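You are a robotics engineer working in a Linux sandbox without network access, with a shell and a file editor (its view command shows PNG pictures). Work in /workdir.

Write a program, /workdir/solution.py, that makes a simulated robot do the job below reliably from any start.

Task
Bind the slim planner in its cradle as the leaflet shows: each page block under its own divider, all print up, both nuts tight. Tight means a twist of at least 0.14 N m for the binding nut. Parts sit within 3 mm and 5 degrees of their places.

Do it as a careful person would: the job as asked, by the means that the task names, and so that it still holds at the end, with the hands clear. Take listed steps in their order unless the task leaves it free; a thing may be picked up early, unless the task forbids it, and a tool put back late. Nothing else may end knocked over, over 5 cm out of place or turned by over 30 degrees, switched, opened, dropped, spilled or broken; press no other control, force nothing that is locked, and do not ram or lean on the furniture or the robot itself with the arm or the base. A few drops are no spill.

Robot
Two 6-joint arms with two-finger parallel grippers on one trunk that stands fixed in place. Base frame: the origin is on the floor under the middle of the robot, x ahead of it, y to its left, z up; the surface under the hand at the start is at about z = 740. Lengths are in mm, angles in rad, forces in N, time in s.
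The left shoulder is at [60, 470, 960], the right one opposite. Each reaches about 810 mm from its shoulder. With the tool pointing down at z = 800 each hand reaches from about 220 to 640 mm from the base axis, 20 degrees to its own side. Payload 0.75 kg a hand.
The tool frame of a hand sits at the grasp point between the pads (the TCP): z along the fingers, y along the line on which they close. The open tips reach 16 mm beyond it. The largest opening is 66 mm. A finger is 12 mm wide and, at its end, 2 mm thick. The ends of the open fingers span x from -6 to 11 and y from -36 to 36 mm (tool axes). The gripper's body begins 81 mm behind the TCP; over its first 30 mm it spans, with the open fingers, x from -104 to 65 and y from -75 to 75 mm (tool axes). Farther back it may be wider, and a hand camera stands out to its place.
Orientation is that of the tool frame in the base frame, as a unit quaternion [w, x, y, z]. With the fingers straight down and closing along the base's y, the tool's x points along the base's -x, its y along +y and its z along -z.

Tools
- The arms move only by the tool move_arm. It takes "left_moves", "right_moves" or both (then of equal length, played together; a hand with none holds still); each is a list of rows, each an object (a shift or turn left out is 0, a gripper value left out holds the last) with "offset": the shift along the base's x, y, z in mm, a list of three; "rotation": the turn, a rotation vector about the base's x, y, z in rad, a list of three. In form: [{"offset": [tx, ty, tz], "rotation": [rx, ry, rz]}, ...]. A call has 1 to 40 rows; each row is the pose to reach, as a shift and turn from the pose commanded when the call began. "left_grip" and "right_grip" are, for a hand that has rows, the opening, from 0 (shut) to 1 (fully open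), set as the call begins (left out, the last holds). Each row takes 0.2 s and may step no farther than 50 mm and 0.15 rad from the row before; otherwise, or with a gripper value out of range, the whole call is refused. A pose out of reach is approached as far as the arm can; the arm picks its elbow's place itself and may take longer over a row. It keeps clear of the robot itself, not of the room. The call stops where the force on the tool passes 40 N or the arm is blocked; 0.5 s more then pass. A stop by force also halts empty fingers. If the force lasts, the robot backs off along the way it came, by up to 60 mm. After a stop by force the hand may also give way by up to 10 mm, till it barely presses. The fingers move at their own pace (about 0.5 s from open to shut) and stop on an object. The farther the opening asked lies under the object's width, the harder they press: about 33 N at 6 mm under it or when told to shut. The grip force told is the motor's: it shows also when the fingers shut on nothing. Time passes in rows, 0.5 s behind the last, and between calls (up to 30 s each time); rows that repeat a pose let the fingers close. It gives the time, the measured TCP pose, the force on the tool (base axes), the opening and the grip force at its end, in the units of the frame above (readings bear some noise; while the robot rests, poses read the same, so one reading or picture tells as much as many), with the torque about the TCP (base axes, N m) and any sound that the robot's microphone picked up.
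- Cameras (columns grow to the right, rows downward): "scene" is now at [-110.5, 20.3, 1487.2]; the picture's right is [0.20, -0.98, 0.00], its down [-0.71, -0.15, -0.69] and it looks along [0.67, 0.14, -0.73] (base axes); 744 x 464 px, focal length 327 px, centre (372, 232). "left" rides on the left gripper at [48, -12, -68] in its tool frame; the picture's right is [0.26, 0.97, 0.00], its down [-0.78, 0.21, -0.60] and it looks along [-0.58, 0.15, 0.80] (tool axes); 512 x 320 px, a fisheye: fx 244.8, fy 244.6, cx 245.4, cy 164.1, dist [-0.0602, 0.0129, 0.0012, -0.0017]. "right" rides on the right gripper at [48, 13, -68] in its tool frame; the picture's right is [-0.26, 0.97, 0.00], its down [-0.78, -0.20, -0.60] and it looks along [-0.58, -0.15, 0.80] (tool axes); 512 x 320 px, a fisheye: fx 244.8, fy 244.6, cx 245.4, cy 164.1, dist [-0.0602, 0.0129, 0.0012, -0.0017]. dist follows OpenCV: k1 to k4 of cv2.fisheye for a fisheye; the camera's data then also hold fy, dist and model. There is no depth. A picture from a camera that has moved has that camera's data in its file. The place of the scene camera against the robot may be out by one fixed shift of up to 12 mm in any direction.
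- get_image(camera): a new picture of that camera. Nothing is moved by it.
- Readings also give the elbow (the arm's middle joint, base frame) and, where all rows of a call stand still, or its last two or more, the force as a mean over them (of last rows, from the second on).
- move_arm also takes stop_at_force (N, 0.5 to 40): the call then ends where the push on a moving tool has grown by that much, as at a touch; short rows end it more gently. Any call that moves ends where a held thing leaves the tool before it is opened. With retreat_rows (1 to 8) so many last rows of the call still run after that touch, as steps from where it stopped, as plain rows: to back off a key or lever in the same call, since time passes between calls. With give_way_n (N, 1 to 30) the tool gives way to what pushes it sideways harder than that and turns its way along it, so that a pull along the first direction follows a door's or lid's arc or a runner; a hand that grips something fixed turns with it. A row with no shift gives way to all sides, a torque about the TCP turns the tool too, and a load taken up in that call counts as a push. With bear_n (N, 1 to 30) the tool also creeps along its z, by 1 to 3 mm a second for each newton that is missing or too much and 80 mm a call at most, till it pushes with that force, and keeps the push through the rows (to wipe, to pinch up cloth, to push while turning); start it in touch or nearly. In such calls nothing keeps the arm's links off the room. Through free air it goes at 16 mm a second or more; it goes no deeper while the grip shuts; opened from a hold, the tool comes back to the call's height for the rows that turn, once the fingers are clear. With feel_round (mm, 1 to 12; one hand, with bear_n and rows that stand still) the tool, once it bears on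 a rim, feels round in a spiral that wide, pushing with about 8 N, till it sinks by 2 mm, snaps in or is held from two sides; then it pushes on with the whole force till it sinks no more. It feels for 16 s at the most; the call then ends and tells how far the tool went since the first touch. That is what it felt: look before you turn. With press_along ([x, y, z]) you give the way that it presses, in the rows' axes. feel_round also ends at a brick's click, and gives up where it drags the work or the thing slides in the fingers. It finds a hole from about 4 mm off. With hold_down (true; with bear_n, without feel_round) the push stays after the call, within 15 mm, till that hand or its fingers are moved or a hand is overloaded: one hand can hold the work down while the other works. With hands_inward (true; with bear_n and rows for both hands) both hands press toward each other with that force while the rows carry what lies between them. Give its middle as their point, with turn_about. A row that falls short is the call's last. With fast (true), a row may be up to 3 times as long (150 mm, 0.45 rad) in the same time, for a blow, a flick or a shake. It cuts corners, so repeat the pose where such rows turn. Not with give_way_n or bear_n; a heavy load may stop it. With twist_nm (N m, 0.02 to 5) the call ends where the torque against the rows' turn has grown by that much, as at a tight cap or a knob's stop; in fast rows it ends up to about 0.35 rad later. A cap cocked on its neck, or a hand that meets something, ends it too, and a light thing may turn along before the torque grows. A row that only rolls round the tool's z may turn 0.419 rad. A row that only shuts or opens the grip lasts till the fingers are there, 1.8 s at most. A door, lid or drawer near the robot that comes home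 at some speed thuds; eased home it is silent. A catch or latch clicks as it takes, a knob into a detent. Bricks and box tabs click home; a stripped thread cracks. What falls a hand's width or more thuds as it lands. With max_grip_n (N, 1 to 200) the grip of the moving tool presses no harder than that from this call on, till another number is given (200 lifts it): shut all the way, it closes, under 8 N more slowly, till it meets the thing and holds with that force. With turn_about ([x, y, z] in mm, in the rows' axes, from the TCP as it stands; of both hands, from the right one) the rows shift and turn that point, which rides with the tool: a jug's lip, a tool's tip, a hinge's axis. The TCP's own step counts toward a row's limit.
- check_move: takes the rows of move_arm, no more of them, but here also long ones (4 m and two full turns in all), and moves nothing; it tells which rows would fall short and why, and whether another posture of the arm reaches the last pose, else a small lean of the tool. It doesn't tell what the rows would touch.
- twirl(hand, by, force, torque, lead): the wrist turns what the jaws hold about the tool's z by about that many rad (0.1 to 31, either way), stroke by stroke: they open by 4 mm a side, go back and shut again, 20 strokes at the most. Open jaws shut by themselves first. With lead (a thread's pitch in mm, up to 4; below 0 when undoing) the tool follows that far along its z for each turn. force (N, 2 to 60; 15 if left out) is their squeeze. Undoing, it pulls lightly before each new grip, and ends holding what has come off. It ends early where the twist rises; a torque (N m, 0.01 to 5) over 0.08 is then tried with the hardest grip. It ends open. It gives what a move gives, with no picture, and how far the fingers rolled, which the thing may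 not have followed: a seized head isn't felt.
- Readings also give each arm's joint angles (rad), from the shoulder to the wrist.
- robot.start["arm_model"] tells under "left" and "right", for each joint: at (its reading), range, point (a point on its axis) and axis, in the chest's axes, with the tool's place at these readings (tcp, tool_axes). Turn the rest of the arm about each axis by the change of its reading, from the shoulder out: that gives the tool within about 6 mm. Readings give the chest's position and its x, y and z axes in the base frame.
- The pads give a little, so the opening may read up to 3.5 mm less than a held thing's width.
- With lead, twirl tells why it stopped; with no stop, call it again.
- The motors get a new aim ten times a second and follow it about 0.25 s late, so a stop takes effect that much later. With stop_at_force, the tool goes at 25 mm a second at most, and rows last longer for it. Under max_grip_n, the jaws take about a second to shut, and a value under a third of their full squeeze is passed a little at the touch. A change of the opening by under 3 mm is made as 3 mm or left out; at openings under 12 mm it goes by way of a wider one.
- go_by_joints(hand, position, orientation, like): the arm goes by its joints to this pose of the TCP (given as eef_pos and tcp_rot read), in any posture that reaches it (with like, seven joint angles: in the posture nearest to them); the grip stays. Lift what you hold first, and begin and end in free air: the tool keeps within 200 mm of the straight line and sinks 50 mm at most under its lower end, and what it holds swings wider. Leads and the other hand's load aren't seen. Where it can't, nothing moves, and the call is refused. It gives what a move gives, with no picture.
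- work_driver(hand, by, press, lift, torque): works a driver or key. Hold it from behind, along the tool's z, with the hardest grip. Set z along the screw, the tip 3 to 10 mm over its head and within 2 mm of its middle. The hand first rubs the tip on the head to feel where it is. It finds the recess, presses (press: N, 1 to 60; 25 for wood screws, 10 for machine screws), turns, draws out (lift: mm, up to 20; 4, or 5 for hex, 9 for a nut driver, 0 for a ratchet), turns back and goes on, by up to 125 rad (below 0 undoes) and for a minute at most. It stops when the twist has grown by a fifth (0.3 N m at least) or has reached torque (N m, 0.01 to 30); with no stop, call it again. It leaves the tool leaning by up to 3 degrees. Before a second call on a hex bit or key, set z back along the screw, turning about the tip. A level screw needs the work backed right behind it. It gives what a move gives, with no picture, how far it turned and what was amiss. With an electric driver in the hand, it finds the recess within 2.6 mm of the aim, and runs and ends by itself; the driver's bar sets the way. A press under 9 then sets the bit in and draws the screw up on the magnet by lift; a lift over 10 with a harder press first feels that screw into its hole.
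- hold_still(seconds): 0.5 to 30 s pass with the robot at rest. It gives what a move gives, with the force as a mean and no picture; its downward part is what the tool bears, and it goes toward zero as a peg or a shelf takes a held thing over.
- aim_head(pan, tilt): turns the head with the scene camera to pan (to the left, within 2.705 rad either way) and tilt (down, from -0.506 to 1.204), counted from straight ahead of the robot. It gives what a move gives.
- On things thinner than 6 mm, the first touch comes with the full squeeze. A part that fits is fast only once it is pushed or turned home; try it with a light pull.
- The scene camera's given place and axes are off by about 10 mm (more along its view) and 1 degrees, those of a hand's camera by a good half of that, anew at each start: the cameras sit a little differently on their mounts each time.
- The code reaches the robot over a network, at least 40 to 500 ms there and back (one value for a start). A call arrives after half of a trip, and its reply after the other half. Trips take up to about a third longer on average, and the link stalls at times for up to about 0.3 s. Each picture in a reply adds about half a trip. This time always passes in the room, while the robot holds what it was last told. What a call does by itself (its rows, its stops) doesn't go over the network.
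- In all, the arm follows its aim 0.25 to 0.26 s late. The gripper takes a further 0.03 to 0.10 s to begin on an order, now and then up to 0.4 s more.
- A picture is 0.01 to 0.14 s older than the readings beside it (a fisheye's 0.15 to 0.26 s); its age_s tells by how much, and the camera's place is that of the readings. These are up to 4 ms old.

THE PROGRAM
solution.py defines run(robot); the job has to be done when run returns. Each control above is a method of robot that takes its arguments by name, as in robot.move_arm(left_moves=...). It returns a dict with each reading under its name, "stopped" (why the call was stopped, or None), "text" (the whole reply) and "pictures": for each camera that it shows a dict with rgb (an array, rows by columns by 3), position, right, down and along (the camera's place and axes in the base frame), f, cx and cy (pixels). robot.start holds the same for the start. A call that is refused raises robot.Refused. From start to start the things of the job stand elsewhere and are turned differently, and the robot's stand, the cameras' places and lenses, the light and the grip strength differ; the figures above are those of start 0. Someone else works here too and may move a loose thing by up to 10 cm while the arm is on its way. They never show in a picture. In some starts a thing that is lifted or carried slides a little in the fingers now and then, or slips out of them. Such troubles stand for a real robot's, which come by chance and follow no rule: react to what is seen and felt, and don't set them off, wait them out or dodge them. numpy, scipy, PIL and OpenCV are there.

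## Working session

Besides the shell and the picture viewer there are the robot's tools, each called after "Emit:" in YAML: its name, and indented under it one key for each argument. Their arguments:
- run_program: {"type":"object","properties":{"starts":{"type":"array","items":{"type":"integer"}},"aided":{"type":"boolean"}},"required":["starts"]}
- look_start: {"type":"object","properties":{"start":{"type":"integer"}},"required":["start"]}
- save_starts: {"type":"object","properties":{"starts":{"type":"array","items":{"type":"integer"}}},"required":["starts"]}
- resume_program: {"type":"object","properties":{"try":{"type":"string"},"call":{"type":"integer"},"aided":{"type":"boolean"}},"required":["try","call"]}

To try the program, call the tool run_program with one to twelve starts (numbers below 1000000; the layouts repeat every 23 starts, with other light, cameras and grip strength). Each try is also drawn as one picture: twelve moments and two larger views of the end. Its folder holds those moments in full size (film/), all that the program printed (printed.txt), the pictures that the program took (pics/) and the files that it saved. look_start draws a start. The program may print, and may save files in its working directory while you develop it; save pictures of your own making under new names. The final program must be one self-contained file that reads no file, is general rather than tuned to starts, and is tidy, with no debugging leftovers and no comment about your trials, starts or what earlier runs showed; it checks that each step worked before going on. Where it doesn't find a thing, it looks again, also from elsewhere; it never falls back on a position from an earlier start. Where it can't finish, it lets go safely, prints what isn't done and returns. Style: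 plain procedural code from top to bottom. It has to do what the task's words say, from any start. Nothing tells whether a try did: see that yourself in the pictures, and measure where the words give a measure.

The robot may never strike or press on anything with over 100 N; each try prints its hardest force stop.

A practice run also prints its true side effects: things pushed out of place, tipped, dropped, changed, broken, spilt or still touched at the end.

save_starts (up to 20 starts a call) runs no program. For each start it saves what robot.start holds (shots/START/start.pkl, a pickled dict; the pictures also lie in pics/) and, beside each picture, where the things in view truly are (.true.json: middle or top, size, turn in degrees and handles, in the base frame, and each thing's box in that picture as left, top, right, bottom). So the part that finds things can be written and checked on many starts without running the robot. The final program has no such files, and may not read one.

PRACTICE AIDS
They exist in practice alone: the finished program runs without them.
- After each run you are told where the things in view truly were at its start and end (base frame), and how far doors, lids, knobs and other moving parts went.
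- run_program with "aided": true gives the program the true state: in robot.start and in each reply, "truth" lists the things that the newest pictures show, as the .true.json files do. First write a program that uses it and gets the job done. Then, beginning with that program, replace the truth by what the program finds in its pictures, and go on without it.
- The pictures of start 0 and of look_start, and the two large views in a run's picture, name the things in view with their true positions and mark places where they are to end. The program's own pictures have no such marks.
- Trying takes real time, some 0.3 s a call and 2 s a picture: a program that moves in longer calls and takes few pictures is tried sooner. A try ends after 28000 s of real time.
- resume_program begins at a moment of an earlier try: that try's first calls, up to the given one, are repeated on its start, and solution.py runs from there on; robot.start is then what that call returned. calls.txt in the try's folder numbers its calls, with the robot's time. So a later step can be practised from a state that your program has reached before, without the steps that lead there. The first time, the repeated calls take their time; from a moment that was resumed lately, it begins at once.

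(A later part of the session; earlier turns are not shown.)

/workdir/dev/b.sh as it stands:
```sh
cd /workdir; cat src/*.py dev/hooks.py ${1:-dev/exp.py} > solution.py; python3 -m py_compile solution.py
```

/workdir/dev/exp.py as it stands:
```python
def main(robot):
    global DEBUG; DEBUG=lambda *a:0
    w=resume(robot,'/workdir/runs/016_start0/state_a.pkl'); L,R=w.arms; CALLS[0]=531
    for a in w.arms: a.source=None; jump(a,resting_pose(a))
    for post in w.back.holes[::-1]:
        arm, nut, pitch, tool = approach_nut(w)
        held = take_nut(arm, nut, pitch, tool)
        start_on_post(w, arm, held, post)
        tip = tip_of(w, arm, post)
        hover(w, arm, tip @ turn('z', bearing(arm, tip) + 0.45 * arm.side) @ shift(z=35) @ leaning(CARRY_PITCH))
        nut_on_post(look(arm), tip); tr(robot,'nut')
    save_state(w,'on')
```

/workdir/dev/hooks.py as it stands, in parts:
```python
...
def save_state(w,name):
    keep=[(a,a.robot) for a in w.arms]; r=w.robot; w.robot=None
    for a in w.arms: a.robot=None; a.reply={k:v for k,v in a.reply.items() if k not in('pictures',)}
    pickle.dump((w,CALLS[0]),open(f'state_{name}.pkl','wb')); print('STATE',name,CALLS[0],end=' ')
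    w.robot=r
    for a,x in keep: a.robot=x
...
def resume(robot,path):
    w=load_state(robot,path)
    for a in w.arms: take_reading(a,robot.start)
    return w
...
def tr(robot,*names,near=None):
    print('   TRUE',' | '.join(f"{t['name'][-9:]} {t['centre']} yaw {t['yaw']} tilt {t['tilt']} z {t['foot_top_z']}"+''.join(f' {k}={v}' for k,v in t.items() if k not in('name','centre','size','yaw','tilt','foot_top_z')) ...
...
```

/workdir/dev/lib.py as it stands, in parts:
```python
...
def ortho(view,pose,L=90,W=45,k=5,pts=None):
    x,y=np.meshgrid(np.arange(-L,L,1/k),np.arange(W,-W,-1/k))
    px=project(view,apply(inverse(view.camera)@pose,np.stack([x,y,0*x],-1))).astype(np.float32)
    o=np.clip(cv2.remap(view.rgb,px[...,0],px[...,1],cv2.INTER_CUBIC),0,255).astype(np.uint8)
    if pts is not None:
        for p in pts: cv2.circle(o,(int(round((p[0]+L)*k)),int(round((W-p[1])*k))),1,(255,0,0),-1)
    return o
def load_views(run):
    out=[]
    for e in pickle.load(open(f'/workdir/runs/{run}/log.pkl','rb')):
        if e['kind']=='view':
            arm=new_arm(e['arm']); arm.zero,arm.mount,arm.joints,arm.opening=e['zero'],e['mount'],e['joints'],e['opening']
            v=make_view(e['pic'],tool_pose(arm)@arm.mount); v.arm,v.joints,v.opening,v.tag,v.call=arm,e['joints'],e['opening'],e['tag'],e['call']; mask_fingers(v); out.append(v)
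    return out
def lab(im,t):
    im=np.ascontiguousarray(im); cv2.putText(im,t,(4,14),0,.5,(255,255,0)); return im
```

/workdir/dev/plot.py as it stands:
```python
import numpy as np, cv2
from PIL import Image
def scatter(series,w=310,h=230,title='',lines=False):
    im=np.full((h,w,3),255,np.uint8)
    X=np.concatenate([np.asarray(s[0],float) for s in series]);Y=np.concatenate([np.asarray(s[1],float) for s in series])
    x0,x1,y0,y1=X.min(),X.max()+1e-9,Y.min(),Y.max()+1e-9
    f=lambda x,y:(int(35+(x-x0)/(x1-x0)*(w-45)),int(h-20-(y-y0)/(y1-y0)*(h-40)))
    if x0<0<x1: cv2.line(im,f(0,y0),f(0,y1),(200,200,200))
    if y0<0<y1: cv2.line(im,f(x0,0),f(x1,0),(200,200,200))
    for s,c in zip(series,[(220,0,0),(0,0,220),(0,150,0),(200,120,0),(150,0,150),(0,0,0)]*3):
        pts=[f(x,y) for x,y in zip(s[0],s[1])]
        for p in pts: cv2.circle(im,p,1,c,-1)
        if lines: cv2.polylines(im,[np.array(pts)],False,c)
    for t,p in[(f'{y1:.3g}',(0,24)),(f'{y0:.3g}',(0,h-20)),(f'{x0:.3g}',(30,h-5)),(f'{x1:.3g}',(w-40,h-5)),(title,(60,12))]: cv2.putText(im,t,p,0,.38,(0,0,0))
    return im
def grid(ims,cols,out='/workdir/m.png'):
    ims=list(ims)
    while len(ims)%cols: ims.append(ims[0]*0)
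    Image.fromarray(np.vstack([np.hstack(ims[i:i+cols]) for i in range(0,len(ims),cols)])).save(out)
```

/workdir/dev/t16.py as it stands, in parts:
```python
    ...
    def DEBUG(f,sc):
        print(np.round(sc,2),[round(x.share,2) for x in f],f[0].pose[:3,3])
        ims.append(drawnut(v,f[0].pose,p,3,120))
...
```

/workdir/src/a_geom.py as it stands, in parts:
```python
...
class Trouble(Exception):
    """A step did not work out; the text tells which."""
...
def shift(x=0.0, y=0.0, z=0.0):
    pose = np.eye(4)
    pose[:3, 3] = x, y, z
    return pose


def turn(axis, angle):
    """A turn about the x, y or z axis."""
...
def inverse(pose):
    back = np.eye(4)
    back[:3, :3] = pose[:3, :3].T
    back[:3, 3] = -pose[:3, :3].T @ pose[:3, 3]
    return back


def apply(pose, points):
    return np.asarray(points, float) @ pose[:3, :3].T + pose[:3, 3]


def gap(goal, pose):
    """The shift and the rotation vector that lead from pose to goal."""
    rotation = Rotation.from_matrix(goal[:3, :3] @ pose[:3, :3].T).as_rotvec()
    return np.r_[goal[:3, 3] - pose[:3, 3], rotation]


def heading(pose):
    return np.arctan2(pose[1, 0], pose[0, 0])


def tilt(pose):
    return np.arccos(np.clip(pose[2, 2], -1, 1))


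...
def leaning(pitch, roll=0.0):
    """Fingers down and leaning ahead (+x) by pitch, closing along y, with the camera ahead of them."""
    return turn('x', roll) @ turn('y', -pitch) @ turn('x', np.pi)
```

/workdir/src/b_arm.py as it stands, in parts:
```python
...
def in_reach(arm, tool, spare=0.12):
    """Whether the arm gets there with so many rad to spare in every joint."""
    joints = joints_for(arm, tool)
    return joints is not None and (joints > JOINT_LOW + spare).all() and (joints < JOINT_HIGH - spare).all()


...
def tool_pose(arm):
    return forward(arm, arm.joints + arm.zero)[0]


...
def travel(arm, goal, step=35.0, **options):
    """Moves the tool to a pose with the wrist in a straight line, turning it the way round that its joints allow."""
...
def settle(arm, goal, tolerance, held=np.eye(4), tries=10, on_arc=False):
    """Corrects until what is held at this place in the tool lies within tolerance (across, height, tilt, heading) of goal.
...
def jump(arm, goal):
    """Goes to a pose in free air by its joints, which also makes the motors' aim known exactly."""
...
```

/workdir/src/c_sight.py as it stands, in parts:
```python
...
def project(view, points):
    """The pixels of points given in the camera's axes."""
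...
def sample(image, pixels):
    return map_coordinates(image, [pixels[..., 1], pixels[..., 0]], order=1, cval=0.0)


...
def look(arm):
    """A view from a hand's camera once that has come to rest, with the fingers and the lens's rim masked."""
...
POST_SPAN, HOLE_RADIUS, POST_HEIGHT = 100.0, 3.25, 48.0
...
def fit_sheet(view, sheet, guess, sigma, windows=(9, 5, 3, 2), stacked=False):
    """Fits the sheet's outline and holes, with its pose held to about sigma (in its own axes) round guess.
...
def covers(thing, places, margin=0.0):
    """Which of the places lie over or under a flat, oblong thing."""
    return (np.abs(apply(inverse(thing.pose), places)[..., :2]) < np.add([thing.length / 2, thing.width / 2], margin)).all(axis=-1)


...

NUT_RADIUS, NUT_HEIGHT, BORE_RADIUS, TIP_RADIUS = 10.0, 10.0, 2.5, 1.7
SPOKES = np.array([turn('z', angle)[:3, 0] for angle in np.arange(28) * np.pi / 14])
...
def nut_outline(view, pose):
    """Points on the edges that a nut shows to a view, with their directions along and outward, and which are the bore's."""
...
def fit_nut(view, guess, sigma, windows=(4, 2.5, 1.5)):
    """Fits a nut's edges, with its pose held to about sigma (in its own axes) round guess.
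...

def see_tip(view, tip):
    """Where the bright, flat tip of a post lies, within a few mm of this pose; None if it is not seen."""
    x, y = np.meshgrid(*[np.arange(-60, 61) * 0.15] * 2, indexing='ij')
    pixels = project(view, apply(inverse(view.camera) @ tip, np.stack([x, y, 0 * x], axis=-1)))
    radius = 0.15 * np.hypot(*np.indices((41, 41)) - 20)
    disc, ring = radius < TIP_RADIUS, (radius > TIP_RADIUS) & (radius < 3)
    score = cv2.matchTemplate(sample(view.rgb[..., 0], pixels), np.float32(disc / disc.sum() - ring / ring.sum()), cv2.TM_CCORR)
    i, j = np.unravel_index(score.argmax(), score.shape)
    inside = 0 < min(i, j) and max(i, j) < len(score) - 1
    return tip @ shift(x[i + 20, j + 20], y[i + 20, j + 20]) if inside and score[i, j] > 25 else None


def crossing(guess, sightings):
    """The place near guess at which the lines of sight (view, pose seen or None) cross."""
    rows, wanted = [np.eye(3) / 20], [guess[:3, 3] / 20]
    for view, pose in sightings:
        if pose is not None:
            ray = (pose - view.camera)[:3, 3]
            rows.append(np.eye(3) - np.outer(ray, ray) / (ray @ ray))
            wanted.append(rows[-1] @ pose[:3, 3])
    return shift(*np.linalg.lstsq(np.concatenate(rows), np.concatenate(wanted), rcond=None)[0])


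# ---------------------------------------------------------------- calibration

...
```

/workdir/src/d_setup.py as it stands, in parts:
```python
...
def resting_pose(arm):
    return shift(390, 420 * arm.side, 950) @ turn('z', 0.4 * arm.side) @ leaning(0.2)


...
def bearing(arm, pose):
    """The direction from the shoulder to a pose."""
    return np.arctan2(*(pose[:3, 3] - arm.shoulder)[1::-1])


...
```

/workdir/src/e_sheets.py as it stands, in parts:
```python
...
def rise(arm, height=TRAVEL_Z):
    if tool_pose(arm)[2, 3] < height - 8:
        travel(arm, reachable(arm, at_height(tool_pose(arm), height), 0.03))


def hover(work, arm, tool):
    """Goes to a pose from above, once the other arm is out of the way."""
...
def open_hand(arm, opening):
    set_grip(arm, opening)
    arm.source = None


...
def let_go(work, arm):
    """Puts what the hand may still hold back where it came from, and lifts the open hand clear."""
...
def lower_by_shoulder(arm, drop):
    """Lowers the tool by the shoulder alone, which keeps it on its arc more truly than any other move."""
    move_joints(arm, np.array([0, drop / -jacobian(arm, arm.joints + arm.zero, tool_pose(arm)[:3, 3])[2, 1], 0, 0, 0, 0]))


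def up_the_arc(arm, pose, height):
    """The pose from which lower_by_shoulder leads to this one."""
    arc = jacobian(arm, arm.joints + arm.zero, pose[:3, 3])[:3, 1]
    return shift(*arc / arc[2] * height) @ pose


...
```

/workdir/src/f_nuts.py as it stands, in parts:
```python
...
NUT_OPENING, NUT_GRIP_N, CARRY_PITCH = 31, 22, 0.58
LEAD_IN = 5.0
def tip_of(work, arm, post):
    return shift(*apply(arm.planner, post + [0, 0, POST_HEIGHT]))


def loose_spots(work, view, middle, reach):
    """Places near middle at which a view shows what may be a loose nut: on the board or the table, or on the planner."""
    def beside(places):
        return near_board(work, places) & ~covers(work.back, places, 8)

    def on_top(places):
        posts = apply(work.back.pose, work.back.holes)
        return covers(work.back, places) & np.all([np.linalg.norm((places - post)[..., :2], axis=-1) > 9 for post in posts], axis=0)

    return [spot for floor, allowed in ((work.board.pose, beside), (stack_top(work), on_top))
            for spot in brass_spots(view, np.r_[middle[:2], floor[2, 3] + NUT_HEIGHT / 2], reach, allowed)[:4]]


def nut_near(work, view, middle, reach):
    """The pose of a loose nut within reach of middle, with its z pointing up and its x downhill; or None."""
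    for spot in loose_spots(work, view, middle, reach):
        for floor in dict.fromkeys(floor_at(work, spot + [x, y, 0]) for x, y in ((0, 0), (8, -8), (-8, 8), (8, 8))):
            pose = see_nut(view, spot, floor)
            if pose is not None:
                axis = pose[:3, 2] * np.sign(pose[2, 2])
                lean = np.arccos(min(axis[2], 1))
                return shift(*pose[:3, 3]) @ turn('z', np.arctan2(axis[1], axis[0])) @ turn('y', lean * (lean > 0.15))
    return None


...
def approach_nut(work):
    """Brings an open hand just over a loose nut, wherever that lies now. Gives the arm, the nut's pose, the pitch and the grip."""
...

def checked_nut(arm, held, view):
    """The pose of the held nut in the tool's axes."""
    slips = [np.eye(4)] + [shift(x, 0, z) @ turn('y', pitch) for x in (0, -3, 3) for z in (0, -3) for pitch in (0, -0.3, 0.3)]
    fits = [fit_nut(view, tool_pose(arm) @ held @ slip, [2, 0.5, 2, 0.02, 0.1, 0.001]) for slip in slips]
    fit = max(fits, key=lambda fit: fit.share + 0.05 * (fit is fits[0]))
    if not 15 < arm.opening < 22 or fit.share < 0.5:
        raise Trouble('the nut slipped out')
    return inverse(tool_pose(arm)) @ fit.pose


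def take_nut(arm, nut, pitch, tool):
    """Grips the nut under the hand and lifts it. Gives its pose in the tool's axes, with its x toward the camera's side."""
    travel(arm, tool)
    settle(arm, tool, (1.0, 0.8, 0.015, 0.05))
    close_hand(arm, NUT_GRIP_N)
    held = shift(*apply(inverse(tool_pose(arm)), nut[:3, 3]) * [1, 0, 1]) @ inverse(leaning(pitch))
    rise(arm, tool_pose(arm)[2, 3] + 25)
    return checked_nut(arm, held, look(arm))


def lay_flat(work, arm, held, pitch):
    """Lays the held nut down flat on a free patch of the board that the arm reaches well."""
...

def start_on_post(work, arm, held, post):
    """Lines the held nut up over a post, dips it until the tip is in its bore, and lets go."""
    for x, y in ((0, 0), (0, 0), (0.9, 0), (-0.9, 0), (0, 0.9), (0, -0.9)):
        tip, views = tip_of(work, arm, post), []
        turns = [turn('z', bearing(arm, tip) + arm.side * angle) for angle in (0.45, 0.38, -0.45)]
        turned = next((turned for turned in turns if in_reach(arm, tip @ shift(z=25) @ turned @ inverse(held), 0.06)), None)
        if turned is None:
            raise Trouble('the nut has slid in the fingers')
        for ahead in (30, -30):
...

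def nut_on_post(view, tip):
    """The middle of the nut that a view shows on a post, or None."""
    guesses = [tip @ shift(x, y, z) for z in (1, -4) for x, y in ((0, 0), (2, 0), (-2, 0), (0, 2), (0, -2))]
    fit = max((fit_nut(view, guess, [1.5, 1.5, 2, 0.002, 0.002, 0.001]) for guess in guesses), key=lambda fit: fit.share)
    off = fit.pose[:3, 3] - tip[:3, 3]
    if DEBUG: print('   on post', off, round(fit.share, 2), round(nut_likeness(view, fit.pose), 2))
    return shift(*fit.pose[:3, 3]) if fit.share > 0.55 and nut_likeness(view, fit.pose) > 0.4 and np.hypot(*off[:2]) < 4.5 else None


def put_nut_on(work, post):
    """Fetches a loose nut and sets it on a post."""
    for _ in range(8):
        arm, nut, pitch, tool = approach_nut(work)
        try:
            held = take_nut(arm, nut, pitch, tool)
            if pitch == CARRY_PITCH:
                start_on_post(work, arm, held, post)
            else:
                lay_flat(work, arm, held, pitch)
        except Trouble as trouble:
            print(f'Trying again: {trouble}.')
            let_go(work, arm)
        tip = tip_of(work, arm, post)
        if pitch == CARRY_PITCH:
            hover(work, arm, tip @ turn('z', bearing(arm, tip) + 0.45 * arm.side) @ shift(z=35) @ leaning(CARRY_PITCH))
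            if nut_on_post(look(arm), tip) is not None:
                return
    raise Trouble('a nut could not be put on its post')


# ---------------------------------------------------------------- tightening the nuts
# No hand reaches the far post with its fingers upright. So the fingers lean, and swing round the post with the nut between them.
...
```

```bash
cd /workdir && cat > dev/t18.py <<'E'
exec(open('/workdir/dev/lib.py').read())
w,_=pickle.load(open('/workdir/runs/016_start0/state_a.pkl','rb'))
R=w.arms[1]
posts=[tip_of(w,R,h) for h in w.back.holes]
cover=w.bound[-1]; print(cover.pose[:3,3],posts[1][:3,3])
ims=[]
for run,lim in (('028_start0',600),('029_start0',680)):
  for v in load_views(run):
    if v.tag=='start_on_post' and v.call<lim:
        T=v.camera@inverse(v.arm.mount); p=posts[1]
        s=see_tip(v,p@shift(z=-1.8))
        nut=fit_nut(v,T@shift(0.5,0,13)@inverse(leaning(0.62)),[2,.5,2,.02,.1,.001])
        px=project(v,apply(inverse(v.camera)@nut.pose,np.r_[SPOKES*11+[0,0,5],SPOKES*11-[0,0,5]])); cv2.fillPoly(v.clear,[cv2.convexHull(px.astype(np.int32))],0)
        f=fit_sheet(v,cover,cover.pose@shift(z=-1.8),[3,3,.05,.001,.001,.01],(6,4,3,2))
        print(v.call,'nut', nut.pose[:3,3]-p[:3,3], 'tip',None if s is None else (s-p)[:2,3], 'cover', apply(f.pose,cover.holes[1])[:2]-p[:2,3], round(f.share,2))
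        if np.hypot(*(nut.pose-p)[:2,3])<8:
            u=project(v,apply(inverse(v.camera)@nut.pose,[0,0,5.]))
            im=cv2.resize(cv2.getRectSubPix(v.lens['rgb'],(30,30),tuple(map(float,u))),None,fx=7,fy=7,interpolation=cv2.INTER_CUBIC)[::-1,::-1].copy()
            ims.append(lab(np.uint8(255*(im/255.)**.6),str(v.call)))
grid(ims,5)
E
python3 dev/t18.py
```

```text
[478.23   1.02 807.55] [527.89  21.9  817.05]
565 nut [-23.21 -10.14  12.57] tip [ 1.05 -0.45] cover [1.02 0.04] 0.73
570 nut [22.22  7.62  9.03] tip [0.75 0.45] cover [1.4  0.85] 0.22
598 nut [ 4.62 -1.14  9.88] tip None cover [-1.21  0.29] 0.09
565 nut [26.12  9.36 29.52] tip [1.95 0.9 ] cover [0.98 1.29] 0.43
570 nut [-29.19 -11.6   31.17] tip [ 1.2  -0.45] cover [1.42 0.39] 0.8
582 nut [2.63 1.6  6.28] tip None cover [0.87 0.42] 0.38
586 nut [3.34 2.3  3.88] tip [-4.5   1.65] cover [1.06 0.43] 0.38
592 nut [26.99 10.24 34.78] tip [2.4  0.45] cover [0.2  1.34] 0.47
597 nut [-28.19 -12.11  33.24] tip [ 0.9 -0.6] cover [1.31 0.38] 0.84
607 nut [2.27 0.85 4.85] tip [-5.25  0.6 ] cover [1.36 0.78] 0.38
634 nut [2.35 0.1  4.34] tip [-5.4  -0.45] cover [0.88 1.51] 0.38
638 nut [4.58 1.73 3.35] tip [-3.15  1.5 ] cover [0.88 1.46] 0.36
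644 nut [27.57 10.26 33.29] tip [1.05 1.2 ] cover [0.35 2.01] 0.43
649 nut [-27.78 -11.05  33.43] tip [0.75 0.45] cover [0.98 0.83] 0.59
657 nut [2.14 1.67 6.22] tip [-4.05 -1.05] cover [1.07 1.15] 0.36
661 nut [ 1.35  0.81 -0.89] tip [-5.85 -2.85] cover [1.35 1.45] 0.4
667 nut [27.51  9.7  27.18] tip [-0.3 -0.9] cover [1.36 1.06] 0.06
672 nut [-17.17  -9.97  48.73] tip None cover [0.25 0.38] 0.02
```

View /workdir/m.png

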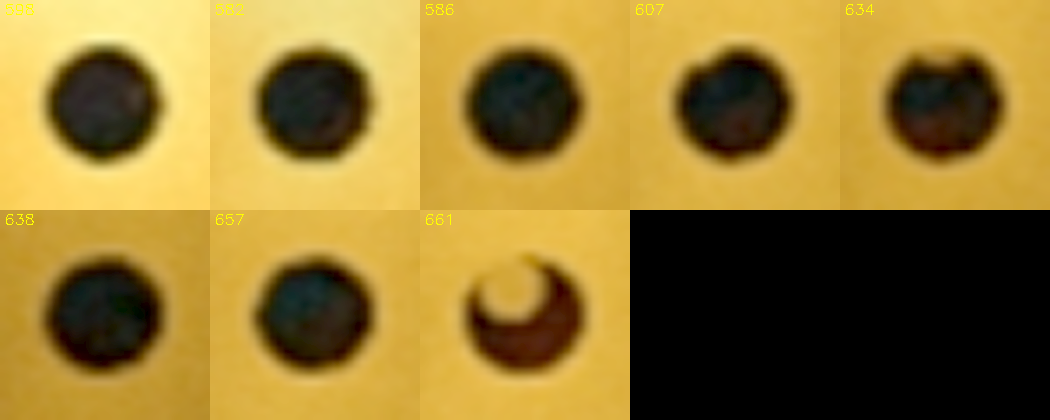

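```bash
cd /workdir && cat > dev/t17.py <<'E'
exec(open('/workdir/dev/lib.py').read())
w,_=pickle.load(open('/workdir/runs/016_start0/state_a.pkl','rb'))
R=w.arms[1]
p=tip_of(w,R,w.back.holes[1])@shift(z=-1.3)
ims=[]
for run,calls in (('028_start0',(565,570)),('029_start0',(565,570,592,597,644,649))):
  for v in load_views(run):
    if v.call in calls:
        s=see_tip(v,p); print(v.call, None if s is None else (s-p)[:3,3], v.camera[:3,3]-p[:3,3])
        q=(s-p)[:2,3]
        ims.append(lab(ortho(v,p,10,10,15,[q]),str(v.call)))
grid(ims,4)
E
python3 dev/t17.py
```

```text
565 [ 0.9 -0.6  0. ] [-37.41 -21.05  94.85]
570 [0.9 0.3 0. ] [ 8.8  -3.23 91.51]
565 [2.1 0.9 0. ] [ 14.56  -0.97 111.5 ]
570 [ 0.9 -0.6  0. ] [-41.09 -22.08 113.43]
592 [2.55 0.45 0.  ] [ 12.74  -0.74 116.45]
597 [ 0.75 -0.75  0.  ] [-43.08 -23.23 115.18]
644 [1.05 1.2  0.  ] [  9.77  -1.88 114.34]
649 [0.6  0.45 0.  ] [-45.89 -23.47 114.51]
```

View /workdir/m.png

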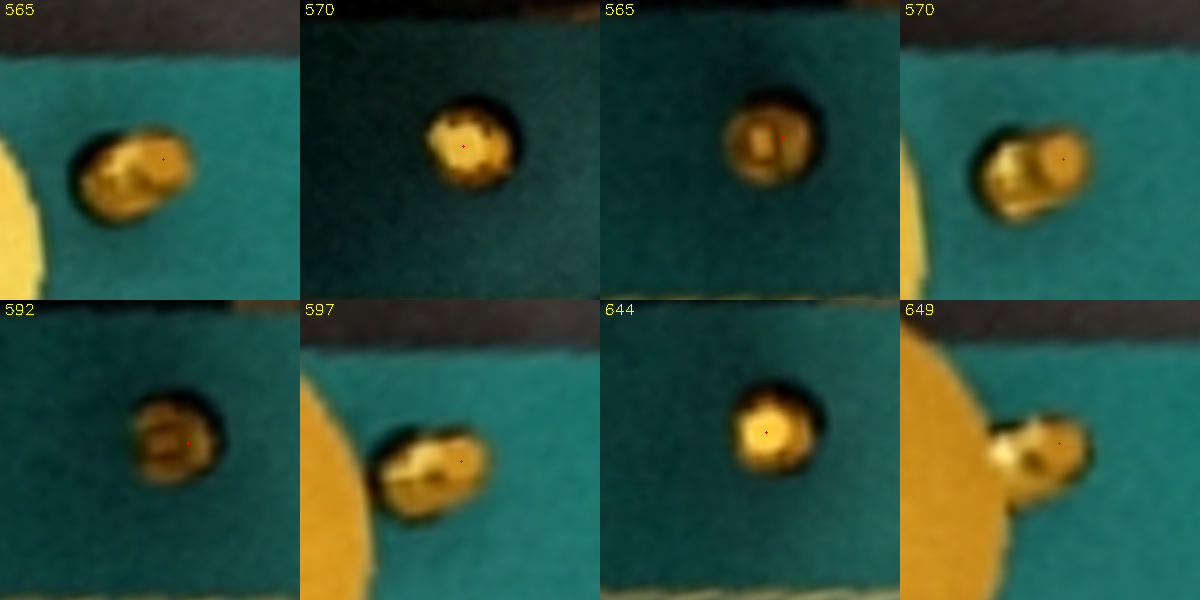

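```bash
cd /workdir && python3 - <<'E'
s=open('src/c_sight.py').read()
old=s[s.index("def see_tip("):s.index("# ---------------------------------------------------------------- calibration")]
new='''def see_tip(view, tip):
    """Where the tip of a post lies, from its brass against the cover within 7 mm of this pose; None if it is not seen."""
    x, y = np.meshgrid(*[np.arange(-80, 81) * 0.15] * 2, indexing='ij')
    pixels = project(view, apply(inverse(view.camera) @ tip, np.stack([x, y, 0 * x], axis=-1)))
    brass = np.clip(sample(view.rgb[..., 0] - view.rgb[..., 2], pixels) / 45, 0, 1)
    eye, middle = apply(inverse(tip), view.camera[:3, 3]), np.s_[47:-47, 47:-47]
    off_axis = np.min([np.hypot(x[middle] - share * eye[0], y[middle] - share * eye[1]) for share in np.arange(1, 10) / eye[2]], axis=0)
    post, ring = off_axis < BORE_RADIUS, (off_axis > BORE_RADIUS) & (off_axis < 4)
    score = cv2.matchTemplate(brass, np.float32(post / post.sum() - ring / ring.sum()), cv2.TM_CCORR)
    i, j = np.unravel_index(score.argmax(), score.shape)
    return tip @ shift(x[i + 33, j + 33], y[i + 33, j + 33]) if score[i, j] > 0.45 else None


def tip_in_bore(view, nut):
    """How bright the middle of the bore is, a little way down, against the nut's face."""
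    def brightness(radius, z):
        return sample(view.rgb[..., 0], project(view, apply(inverse(view.camera) @ nut, radius * SPOKES + [0, 0, z]))).mean()

    return brightness(0.7, 0.5) / brightness(4.5, NUT_HEIGHT / 2)


'''
s=s.replace(old,new).replace("NUT_RADIUS, NUT_HEIGHT, BORE_RADIUS, TIP_RADIUS = 10.0, 10.0, 2.5, 1.7","NUT_RADIUS, NUT_HEIGHT, BORE_RADIUS = 10.0, 10.0, 2.5")
open('src/c_sight.py','w').write(s)
s=open('src/f_nuts.py').read()
old=s[s.index("def start_on_post("):s.index("def nut_on_post(")]
new='''def dip(arm, held, touch):
    """Lines the held nut up over the pose touch and lowers it lightly past that. Gives its hold, and a view of it."""
    above = up_the_arc(arm, touch, 5)
    travel(arm, shift(z=18) @ above @ inverse(held), step=8)
    travel(arm, shift(z=2) @ above @ inverse(held), step=4)
    for _ in range(3):
        settle(arm, above, (0.35, 1.5, 0.025, 0.1), held, 25, on_arc=True)
        before, held = held, checked_nut(arm, held, look(arm))
        if np.linalg.norm((tool_pose(arm) @ (held - before))[:2, 3]) < 0.4:
            break
    lower_by_shoulder(arm, (tool_pose(arm) @ held - touch)[2, 3] + LEAD_IN + 2)
    view = look(arm)
    return checked_nut(arm, held, view), view


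def start_on_post(work, arm, held, post):
    """Dips the held nut over a post, at slightly different places, until the tip is in its bore; then lets go."""
    tip = tip_of(work, arm, post)
    for offset in [np.zeros(3)] * 2 + list(1.3 * SPOKES[[0, 14, 9, 23, 5, 19]]):
        turns = [turn('z', bearing(arm, tip) + arm.side * angle) for angle in (0.45, 0.38, -0.45)]
        turned = next((turned for turned in turns if in_reach(arm, tip @ shift(z=30) @ turned @ inverse(held), 0.06)), None)
        if turned is None:
            raise Trouble('the nut has slid in the fingers')
        hover(work, arm, tip @ turned @ shift(28, 0, 36) @ inverse(held))
        view = look(arm)
        held, tip = checked_nut(arm, held, view), see_tip(view, tip)
        if tip is None:
            raise Trouble('the post is not seen')
        held, view = dip(arm, held, tip @ turned @ shift(*offset + [0, 0, NUT_HEIGHT / 2]))
        nut = tool_pose(arm) @ held
        sunk = (tip - nut)[2, 3] + NUT_HEIGHT / 2
        if DEBUG: print('   dip', (tip - tip_of(work, arm, post))[:3, 3], (nut - tip)[:3, 3], round(tip_in_bore(view, nut), 2), held[:3, 3], round(np.degrees(tilt(nut))))
        if sunk > (1.2 if tip_in_bore(view, nut) > 0.6 else 3.5) and np.linalg.norm((tip - nut)[:2, 3]) < 3:
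            return open_hand(arm, NUT_OPENING)
        tip = shift(z=-np.clip(sunk, -1, 1) / 2) @ tip
        lower_by_shoulder(arm, -10)
        rise(arm, tool_pose(arm)[2, 3] + 25)
    raise Trouble('the nut does not go onto the post')


'''
s=s.replace(old,new).replace("shift(*apply(arm.planner, post + [0, 0, POST_HEIGHT]))","shift(*apply(arm.planner, post + [0, 0, POST_HEIGHT - 1.3]))")
open('src/f_nuts.py','w').write(s)
E
sed -i 's/p=tip_of(w,R,w.back.holes\[1\])@shift(z=-1.3)/p=tip_of(w,R,w.back.holes[1])/' dev/t17.py; python3 dev/t17.py; sh dev/b.sh
```

```text
565 [ 0.75 -0.6   0.  ] [-37.41 -21.05  94.85]
570 [0.75 0.45 0.  ] [ 8.8  -3.23 91.51]
565 [0.6 0.6 0. ] [ 14.56  -0.97 111.5 ]
570 [ 0.75 -0.6   0.  ] [-41.09 -22.08 113.43]
592 [0.9 0.6 0. ] [ 12.74  -0.74 116.45]
597 [ 0.6 -0.6  0. ] [-43.08 -23.23 115.18]
644 [1.05 1.2  0.  ] [  9.77  -1.88 114.34]
649 [0.6  0.15 0.  ] [-45.89 -23.47 114.51]
```

Emit:
resume_program:
  try: "017_start0"
  call: 531
  aided: true

```text
start 0: the program ran to its end; ended at 949 s after 161 calls; force stops 0; side effects: none; picture: runs/030_start0/film.png
truly, at the start (base frame, mm): page block middle [480.0, -207.0, 760.0], turned -90.0 degrees; tab divider middle [480.0, 299.0, 758.0], turned -90.0 degrees; page block middle [622.0, 270.0, 760.0], turned 0.0 degrees; tab divider middle [480.0, -121.0, 758.0], turned -90.0 degrees; page block middle [480.0, 213.0, 760.0], turned -90.0 degrees; tab divider middle [480.0, -301.0, 758.0], turned -90.0 degrees; page block middle [622.0, 80.0, 760.0], turned 0.0 degrees; tab divider middle [480.0, 119.0, 758.0], turned -90.0 degrees; planner front cover middle [625.0, -110.0, 758.0], turned 0.0 degrees; binding nut middle [674.0, -305.0, 754.0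], turned 144.0 degrees; binding nut middle [579.0, -237.0, 754.0], turned -172.0 degrees; planner back cover middle [485.0, 0.0, 788.0], turned -90.0 degrees; binding board middle [525.0, 0.0, 753.0], turned -90.0 degrees
truly, at the end (base frame, mm): page block middle [495.0, -7.0, 772.0], turned -86.0 degrees; tab divider middle [496.0, -10.0, 776.0], turned -86.0 degrees; page block middle [496.0, -6.0, 780.0], turned -86.0 degrees; tab divider middle [495.0, -10.0, 785.0], turned -86.0 degrees; page block middle [495.0, -7.0, 789.0], turned -86.0 degrees; tab divider middle [495.0, -11.0, 794.0], turned -86.0 degrees; page block middle [495.0, -7.0, 798.0], turned -86.0 degrees; tab divider middle [496.0, -10.0, 803.0], turned -86.0 degrees; planner front cover middle [496.0, -10.0, 805.0], turned -86.0 degrees; binding nut middle [543.0, 15.0, 818.0], turned 139.0 degrees; binding nut middle [560.0, -291.0, 754.0], turned -172.0 degrees; planner back cover middle [496.0, -10.0, 791.0], turned -86.0 degrees; binding board middle [524.0, 0.0, 753.0], turned -90.0 degrees; planner leaflet middle [803.0, 11.0, 873.0], turned -89.0 degrees; caddy middle [335.0, -730.0, 757.0], turned -90.0 degrees; burnisher middle [185.0, -690.0, 752.0], turned -86.0 degrees
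  [540] find_nut [ 669.06 -301.71  758.34    0.      0.    -47.9 ]
  [552] approach_nut right [ 668.4  -301.68  757.09] tilt 0 pitch 0.58 heading 32 j [0.2  0.9  1.26 0.44 0.46 2.42]
   dip [0.9 0.6 0. ] [0.21 1.08 6.45] 0.06 [ 1.38  0.12 12.  ] 1
   dip [1.2  0.75 0.5 ] [0.79 1.   5.91] 0.04 [ 1.37  0.13 12.02] 0
  [640] settle failed (0.35, 1.5, 0.025, 0.1) [-0.02 -0.57  0.49 -0.07  0.02  0.35]
   dip [1.2  0.6  0.96] [1.66 0.93 5.44] 0.03 [ 1.38  0.1  12.12] 0
   dip [1.05 0.6  1.18] [-1.41 -0.85  0.65] 0.94 [ 1.38  0.11 12.16] 2
   on post [-0.1   0.27  1.58] 1.0 0.69
   TRUE nding nut [535.0, 21.0, 814.0] yaw 132.0 tilt 0 z [809.0, 819.0] | nding nut [561.0, -291.0, 754.0] yaw -172.0 tilt 0 z [749.0, 759.0]
  [673] find_nut [528.29  21.22 817.32   0.     0.    55.09]
  [683] approach_nut left [527.33  22.18 818.06] tilt 0 pitch 0.58 heading -25 j [ 0.84  0.84  1.15 -0.38  0.6  -2.48]
Traceback (most recent call last):
  File "solution.py", line 1538, in run
    try: main(robot)
         ~~~~^^^^^^^
  File "solution.py", line 1581, in main
    start_on_post(w, arm, held, post)
    ~~~~~~~~~~~~~^^^^^^^^^^^^^^^^^^^^
  File "solution.py", line 1545, in g
    try: r=f(*a,**k)
           ~^^^^^^^^
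  File "solution.py", line 1387, in start_on_post
    hover(work, arm, tip @ turned @ shift(28, 0, 36) @ inverse(held))
    ~~~~~^^^^^^^^^^^^^^^^^^^^^^^^^^^^^^^^^^^^^^^^^^^^^^^^^^^^^^^^^^^^
  File "solution.py", line 871, in hover
    travel(arm, reachable(arm, at_height(tool, max(TRAVEL_Z, tool[2, 3])), 0.03))
    ~~~~~~^^^^^^^^^^^^^^^^^^^^^^^^^^^^^^^^^^^^^^^^^^^^^^^^^^^^^^^^^^^^^^^^^^^^^^^
  File "solution.py", line 209, in travel
    return follow(arm, path, **options)
  File "solution.py", line 190, in follow
    send(arm, aims + aims[-1:], **options)
    ~~~~^^^^^^^^^^^^^^^^^^^^^^^^^^^^^^^^^^
  File "solution.py", line 183, in send
    raise Trouble(f"the {arm.name} arm did not get through: {reply['stopped'] or 'out of reach'}")
<run_path>.Trouble: the left arm did not get through: stopped in row 4 (left hand): the held thing left the tool; the commanded pose is now the measured one
```

```bash
cd /workdir && cp dev/exp.py dev/exp_nuts.py && cat > dev/exp.py <<'E'
def main(robot):
    w=resume(robot,'/workdir/runs/016_start0/state_a.pkl'); L,R=w.arms; CALLS[0]=531
    for a in w.arms: a.source=None; jump(a,resting_pose(a))
    arm=R; open_hand(arm,44)
    held=shift(1.3,0,12.5)@inverse(leaning(0.66))
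    for post in w.back.holes[::-1]:
        tip=tip_of(w,arm,post); turned=turn('z',bearing(arm,tip)-0.45)
        for p in ((28,0,36),(0,0,36),(-28,0,36),(0,0,36),(28,0,36),(0,0,36),(0,0,20),(0,0,10),(0,12,22),(0,0,22),(0,-12,22),(0,0,22),(0,0,60),(0,0,22)):
            g=tip@turned@shift(*p)@inverse(held)
            hover(w,arm,g) if p==(28,0,36) else travel(arm,g,step=8)
            v=look(arm); s=see_tip(v,tip)
            print(p, (v.camera-tip)[:3,3].round(0), None if s is None else (s-tip)[:2,3], end=' | ')
        print()
E
sh dev/b.sh
```

```text
(no output)
```

Emit:
resume_program:
  try: "017_start0"
  call: 531
  aided: true

```text
start 0: the program ran to its end; ended at 836 s after 94 calls; force stops 0; side effects: none; picture: runs/031_start0/film.png
truly, at the start (base frame, mm): page block middle [480.0, -207.0, 760.0], turned -90.0 degrees; tab divider middle [480.0, 299.0, 758.0], turned -90.0 degrees; page block middle [622.0, 270.0, 760.0], turned 0.0 degrees; tab divider middle [480.0, -121.0, 758.0], turned -90.0 degrees; page block middle [480.0, 213.0, 760.0], turned -90.0 degrees; tab divider middle [480.0, -301.0, 758.0], turned -90.0 degrees; page block middle [622.0, 80.0, 760.0], turned 0.0 degrees; tab divider middle [480.0, 119.0, 758.0], turned -90.0 degrees; planner front cover middle [625.0, -110.0, 758.0], turned 0.0 degrees; binding nut middle [674.0, -305.0, 754.0], turned 144.0 degrees; binding nut middle [579.0, -237.0, 754.0], turned -172.0 degrees; planner back cover middle [485.0, 0.0, 788.0], turned -90.0 degrees; binding board middle [525.0, 0.0, 753.0], turned -90.0 degrees
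truly, at the end (base frame, mm): page block middle [485.0, 4.0, 769.0], turned -90.0 degrees; tab divider middle [485.0, 0.0, 774.0], turned -90.0 degrees; page block middle [486.0, 4.0, 778.0], turned -90.0 degrees; tab divider middle [485.0, 0.0, 782.0], turned -90.0 degrees; page block middle [485.0, 3.0, 787.0], turned -90.0 degrees; tab divider middle [485.0, 0.0, 791.0], turned -90.0 degrees; page block middle [485.0, 4.0, 796.0], turned -90.0 degrees; tab divider middle [485.0, 0.0, 800.0], turned -90.0 degrees; planner front cover middle [486.0, 0.0, 803.0], turned -90.0 degrees; binding nut middle [674.0, -305.0, 754.0], turned 144.0 degrees; planner back cover middle [486.0, 0.0, 788.0], turned -90.0 degrees; binding board middle [525.0, 0.0, 753.0], turned -90.0 degrees; planner leaflet middle [803.0, 11.0, 873.0], turned -89.0 degrees
(28, 0, 36) [ 13.  -1. 113.] [0.9 0.6] | (0, 0, 36) [-12. -11. 120.] [0.6  0.15] | (-28, 0, 36) [-39. -21. 120.] [ 0.45 -0.3 ] | (0, 0, 36) [-14. -11. 112.] [ 0.45 -0.15] | (28, 0, 36) [ 13.  -1. 114.] [0.75 0.6 ] | (0, 0, 36) [-12. -11. 120.] [0.75 0.  ] | (0, 0, 20) [-12. -12.  97.] [ 0.75 -0.15] | (0, 0, 10) [-12. -12.  87.] [0.9 0. ] | (0, 12, 22) [-17.  -0.  98.] [ 0.75 -0.15] | (0, 0, 22) [-12. -10. 106.] [0.75 0.  ] | (0, -12, 22) [ -9. -21. 105.] [0.6 0. ] | (0, 0, 22) [-13. -12.  98.] [ 0.9  -0.15] | (0, 0, 60) [-13. -12. 142.] [0.45 0.3 ] | (0, 0, 22) [-14. -11. 100.] [0.75 0.  ] | 
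(28, 0, 36) [ 14.  -0. 114.] [ 0.6 -0.9] | (0, 0, 36) [-12. -12. 119.] [ 0.6 -0.9] | (-28, 0, 36) [-35. -25. 119.] [ 0.75 -1.65] | (0, 0, 36) [-12. -12. 114.] [ 0.3 -1.2] | (28, 0, 36) [ 13.   1. 114.] [ 0.6 -0.6] | (0, 0, 36) [-11. -12. 119.] [ 0.6  -1.05] | (0, 0, 20) [-11. -12.  99.] [ 0.6 -1.2] | (0, 0, 10) [-11. -12.  88.] [ 0.75 -1.2 ] | (0, 12, 22) [-17.  -1. 104.] [ 0.6  -1.05] | (0, 0, 22) [-11. -11. 106.] [ 0.75 -1.2 ] | (0, -12, 22) [ -6. -22. 104.] [ 0.6 -1.2] | (0, 0, 22) [-12. -13. 100.] [ 0.75 -1.2 ] | (0, 0, 60) [-11. -12. 143.] [ 0.45 -1.05] | (0, 0, 22) [-12. -12. 100.] [ 0.9 -1.2] |
```

```bash
cd /workdir && cat > dev/t19.py <<'E'
exec(open('/workdir/dev/lib.py').read())
ims=[]
def crop(v,pose,t):
    u=project(v,apply(inverse(v.camera),pose[:3,3]))
    k=5; im=cv2.resize(cv2.getRectSubPix(v.lens['rgb'],(76,76),tuple(map(float,u))),None,fx=k,fy=k,interpolation=cv2.INTER_CUBIC)
    P=nut_outline(v,pose)[0]
    for q in project(v,apply(inverse(v.camera)@pose,P)): cv2.circle(im,tuple(np.round((q-u+38)*k-.5).astype(int)),1,(255,0,0),-1)
    ims.append(lab(im[::-1,::-1],t))
for run,calls in (('030_start0',(552,558)),('029_start0',(552,558)),('028_start0',(647,654)),('030_start0',(578,579,580,581,582,583,584,585,586))):
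  for v in load_views(run):
    if v.call in calls:
        T=v.camera@inverse(v.arm.mount)
        if v.tag=='approach_nut':
            g=shift(*([668.4,-301.6,757.2] if v.call==552 else [552.2,-290.8,757.4]))@turn('z',heading(T))
            f=fit_nut(v,g,[2,2,2,.02,.1,.001]); print(run,v.call,'flat',np.degrees(gap(inverse(g)@f.pose,np.eye(4))[3:5]),f.share, np.degrees(np.pi-tilt(T)))
        else:
            for p0 in (.5,.58,.66,.74):
                g=T@shift(1.3,0,13)@inverse(leaning(p0)); f=fit_nut(v,g,[2,.5,2,.02,.1,.001]); h=inverse(T)@f.pose
                print(run,v.call,p0,h[:3,3],np.degrees(np.arctan2(h[0,2],-h[2,2])).round(1),round(f.share,2), np.degrees(np.pi-tilt(T)).round(1))
        crop(v,f.pose,str(v.call))
grid(ims[:8],4)
E
python3 dev/t19.py
```

```text
030_start0 552 flat [0.05 3.23] 1.0 33.15049855572914
029_start0 552 flat [0.11 2.01] 1.0 32.888994619202094
029_start0 558 0.5 [ 0.47  0.08 13.33] 37.1 1.0 33.4
029_start0 558 0.58 [ 0.51  0.09 13.03] 38.4 1.0 33.4
029_start0 558 0.66 [ 0.56  0.11 12.76] 39.5 1.0 33.4
029_start0 558 0.74 [ 0.62  0.13 12.48] 40.5 0.96 33.4
028_start0 647 flat [0.  0.4] 1.0 33.266206883614
028_start0 654 0.5 [ 2.7   0.11 13.63] 32.7 1.0 33.3
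028_start0 654 0.58 [ 2.69  0.13 13.45] 33.9 1.0 33.3
028_start0 654 0.66 [ 2.69  0.14 13.24] 35.2 1.0 33.3
028_start0 654 0.74 [ 2.71  0.15 13.01] 36.4 1.0 33.3
030_start0 578 0.5 [ 1.23  0.12 12.86] 34.6 1.0 37.8
030_start0 578 0.58 [ 1.26  0.13 12.53] 36.1 1.0 37.8
030_start0 578 0.66 [ 1.3   0.15 12.26] 37.3 1.0 37.8
030_start0 578 0.74 [ 1.34  0.16 12.  ] 38.4 1.0 37.8
030_start0 581 0.5 [ 1.26  0.1  12.75] 35.4 1.0 37.2
030_start0 581 0.58 [ 1.29  0.12 12.45] 36.7 1.0 37.2
030_start0 581 0.66 [ 1.33  0.13 12.19] 37.8 1.0 37.2
030_start0 581 0.74 [ 1.37  0.15 11.95] 38.8 1.0 37.2
```

View /workdir/m.png

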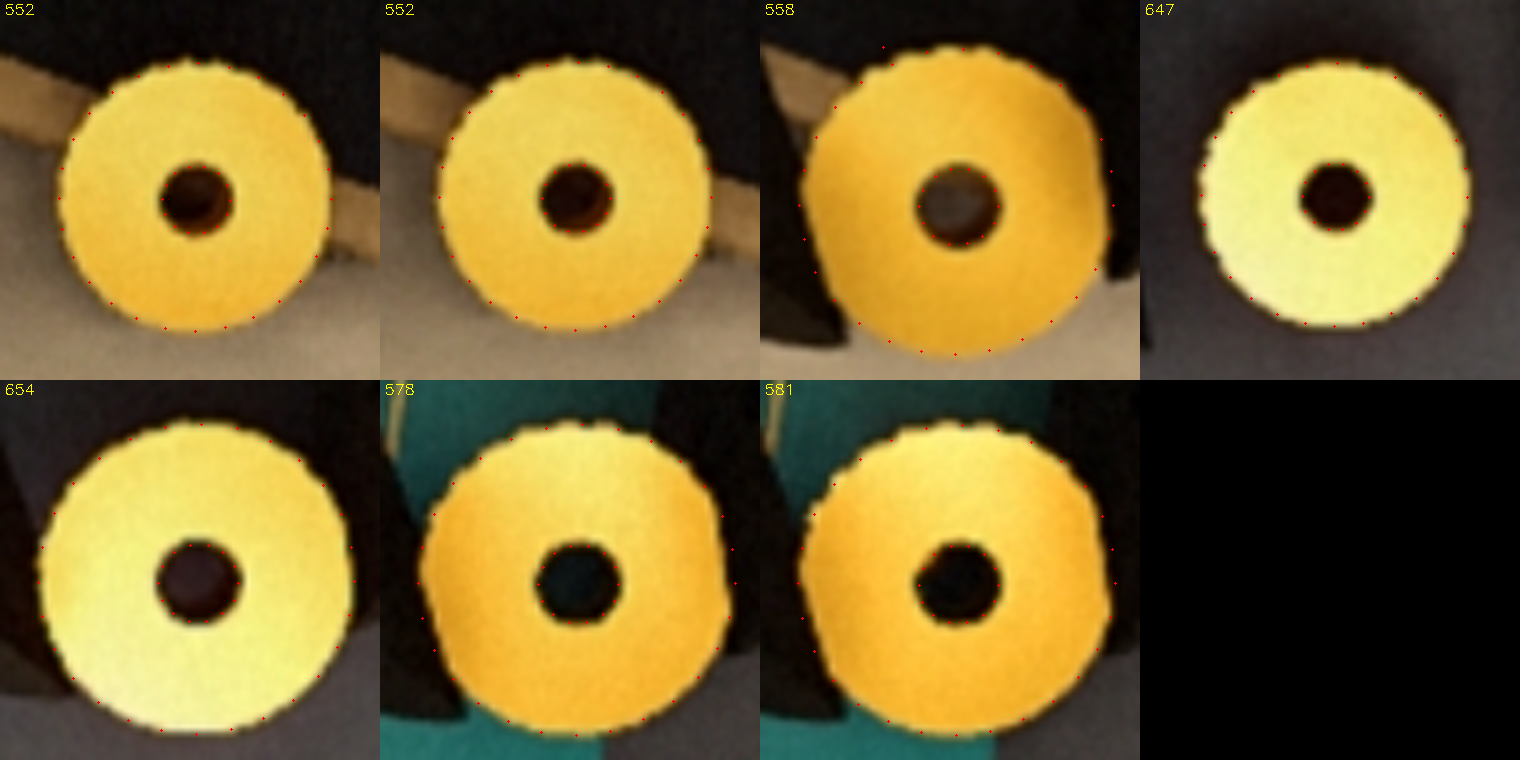

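```bash
cd /workdir && python3 - <<'E'
s=open('src/f_nuts.py').read()
old=s[s.index("def checked_nut("):s.index("def take_nut(")]
new='''def checked_nut(arm, held, view):
    """The pose of the held nut in the tool's axes. Seen along its bore, it shows a tilt only if that is large."""
    slips = [shift(x, 0, z) @ turn('y', pitch) for pitch in (0, -0.3, 0.3, -0.6, 0.6) for x in (0, -3, 3) for z in (0, -3)]
    fit = fit_nut(view, tool_pose(arm) @ held, [2, 0.5, 2, 0.001, 0.001, 0.001])
    if fit.share < 0.85:
        fit = max([fit] + [fit_nut(view, tool_pose(arm) @ held @ slip, [2, 0.5, 2, 0.02, 0.1, 0.001]) for slip in slips],
                  key=lambda fit: fit.share)
    if not 15 < arm.opening < 22 or fit.share < 0.5:
        raise Trouble('the nut slipped out')
    return inverse(tool_pose(arm)) @ fit.pose


'''
s=s.replace(old,new)
old=s[s.index("def start_on_post("):s.index("def nut_on_post(")]
new='''def carry_turn(arm, tip):
    return turn('z', bearing(arm, tip) + 0.45 * arm.side)


def start_on_post(work, arm, held, tip):
    """Dips the held nut over a post, at slightly different places, until the tip is in its bore; then lets go."""
    for x, y in ((0, 0), (-1.2, 0), (1.2, 0), (0, -1.1), (0, 1.1), (-2.3, 0), (2.3, 0)):
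        touch = tip @ carry_turn(arm, tip) @ shift(x, y, NUT_HEIGHT / 2)
        if not in_reach(arm, shift(z=25) @ touch @ inverse(held), 0.06) or not 0.2 < np.pi - tilt(held) < 0.85:
            raise Trouble('the nut has slid in the fingers')
        hover(work, arm, shift(z=30) @ touch @ inverse(held))
        held, view = dip(arm, checked_nut(arm, held, look(arm)), touch)
        nut = tool_pose(arm) @ held
        sunk = (touch - nut)[2, 3]
        if DEBUG: print('   dip', (x, y), (nut - tip)[:3, 3], round(tip_in_bore(view, nut), 2), held[:3, 3], round(np.degrees(tilt(nut))))
        if sunk > (1.2 if tip_in_bore(view, nut) > 0.6 else 3.5) and np.linalg.norm((tip - nut)[:2, 3]) < 3:
            return open_hand(arm, NUT_OPENING)
        lower_by_shoulder(arm, -12)
    raise Trouble('the nut does not go onto the post')


'''
s=s.replace(old,new)
old=s[s.index("def put_nut_on("):s.index("# ---------------------------------------------------------------- tightening")]
new='''def bare_tip(work, arm, post):
    """The tip of a post as seen from where this hand brings a nut to it, or None if a nut is on it."""
    tip = tip_of(work, arm, post)
    open_hand(arm, NUT_OPENING + 16)
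    for height in (26, 50, 36):
        hover(work, arm, tip @ carry_turn(arm, tip) @ shift(z=height) @ leaning(CARRY_PITCH) @ shift(-2, 0, -13))
        view = look(arm)
        if nut_on_post(view, tip) is not None:
            return None
        if see_tip(view, tip) is not None:
            return see_tip(view, tip)
    raise Trouble('a post is not to be seen')


def put_nut_on(work, post):
    """Fetches a loose nut and sets it on a post, unless one is there."""
    arm = work.arms[1]
    for _ in range(12):
        tip, seen_by = bare_tip(work, arm, post), arm
        if tip is None:
            return
        arm, nut, pitch, tool = approach_nut(work)
        try:
            if pitch != CARRY_PITCH:
                lay_flat(work, arm, take_nut(arm, nut, pitch, tool), pitch)
            elif arm is seen_by:
                start_on_post(work, arm, take_nut(arm, nut, pitch, tool), tip)
        except Trouble as trouble:
            print(f'Trying again: {trouble}.')
            let_go(work, arm)
    raise Trouble('a nut could not be put on its post')


'''
s=s.replace(old,new)
s=s.replace('''    def on_top(places):
        posts = apply(work.back.pose, work.back.holes)
        return covers(work.back, places) & np.all([np.linalg.norm((places - post)[..., :2], axis=-1) > 9 for post in posts], axis=0)
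''','''    def on_top(places):
        return covers(work.back, places) & off_posts(work, places)
''')
s=s.replace('''def loose_spots(''','''def off_posts(work, places):
    return np.all([np.linalg.norm((places - post)[..., :2], axis=-1) > 6 for post in apply(work.back.pose, work.back.holes)], axis=0)


def loose_spots(''')
s=s.replace("            if pose is not None:\n                axis","            if pose is not None and off_posts(work, pose[:3, 3]):\n                axis")
open('src/f_nuts.py','w').write(s)
E
cat > dev/exp.py <<'E'
def main(robot):
    global DEBUG; DEBUG=lambda *a:0
    w=resume(robot,'/workdir/runs/016_start0/state_a.pkl'); L,R=w.arms; CALLS[0]=531
    for a in w.arms: a.source=None; jump(a,resting_pose(a))
    for post in w.back.holes[::-1]:
        put_nut_on(w,post); tr(robot,'nut')
    save_state(w,'on')
E
sh dev/b.sh
```

```text
(no output)
```

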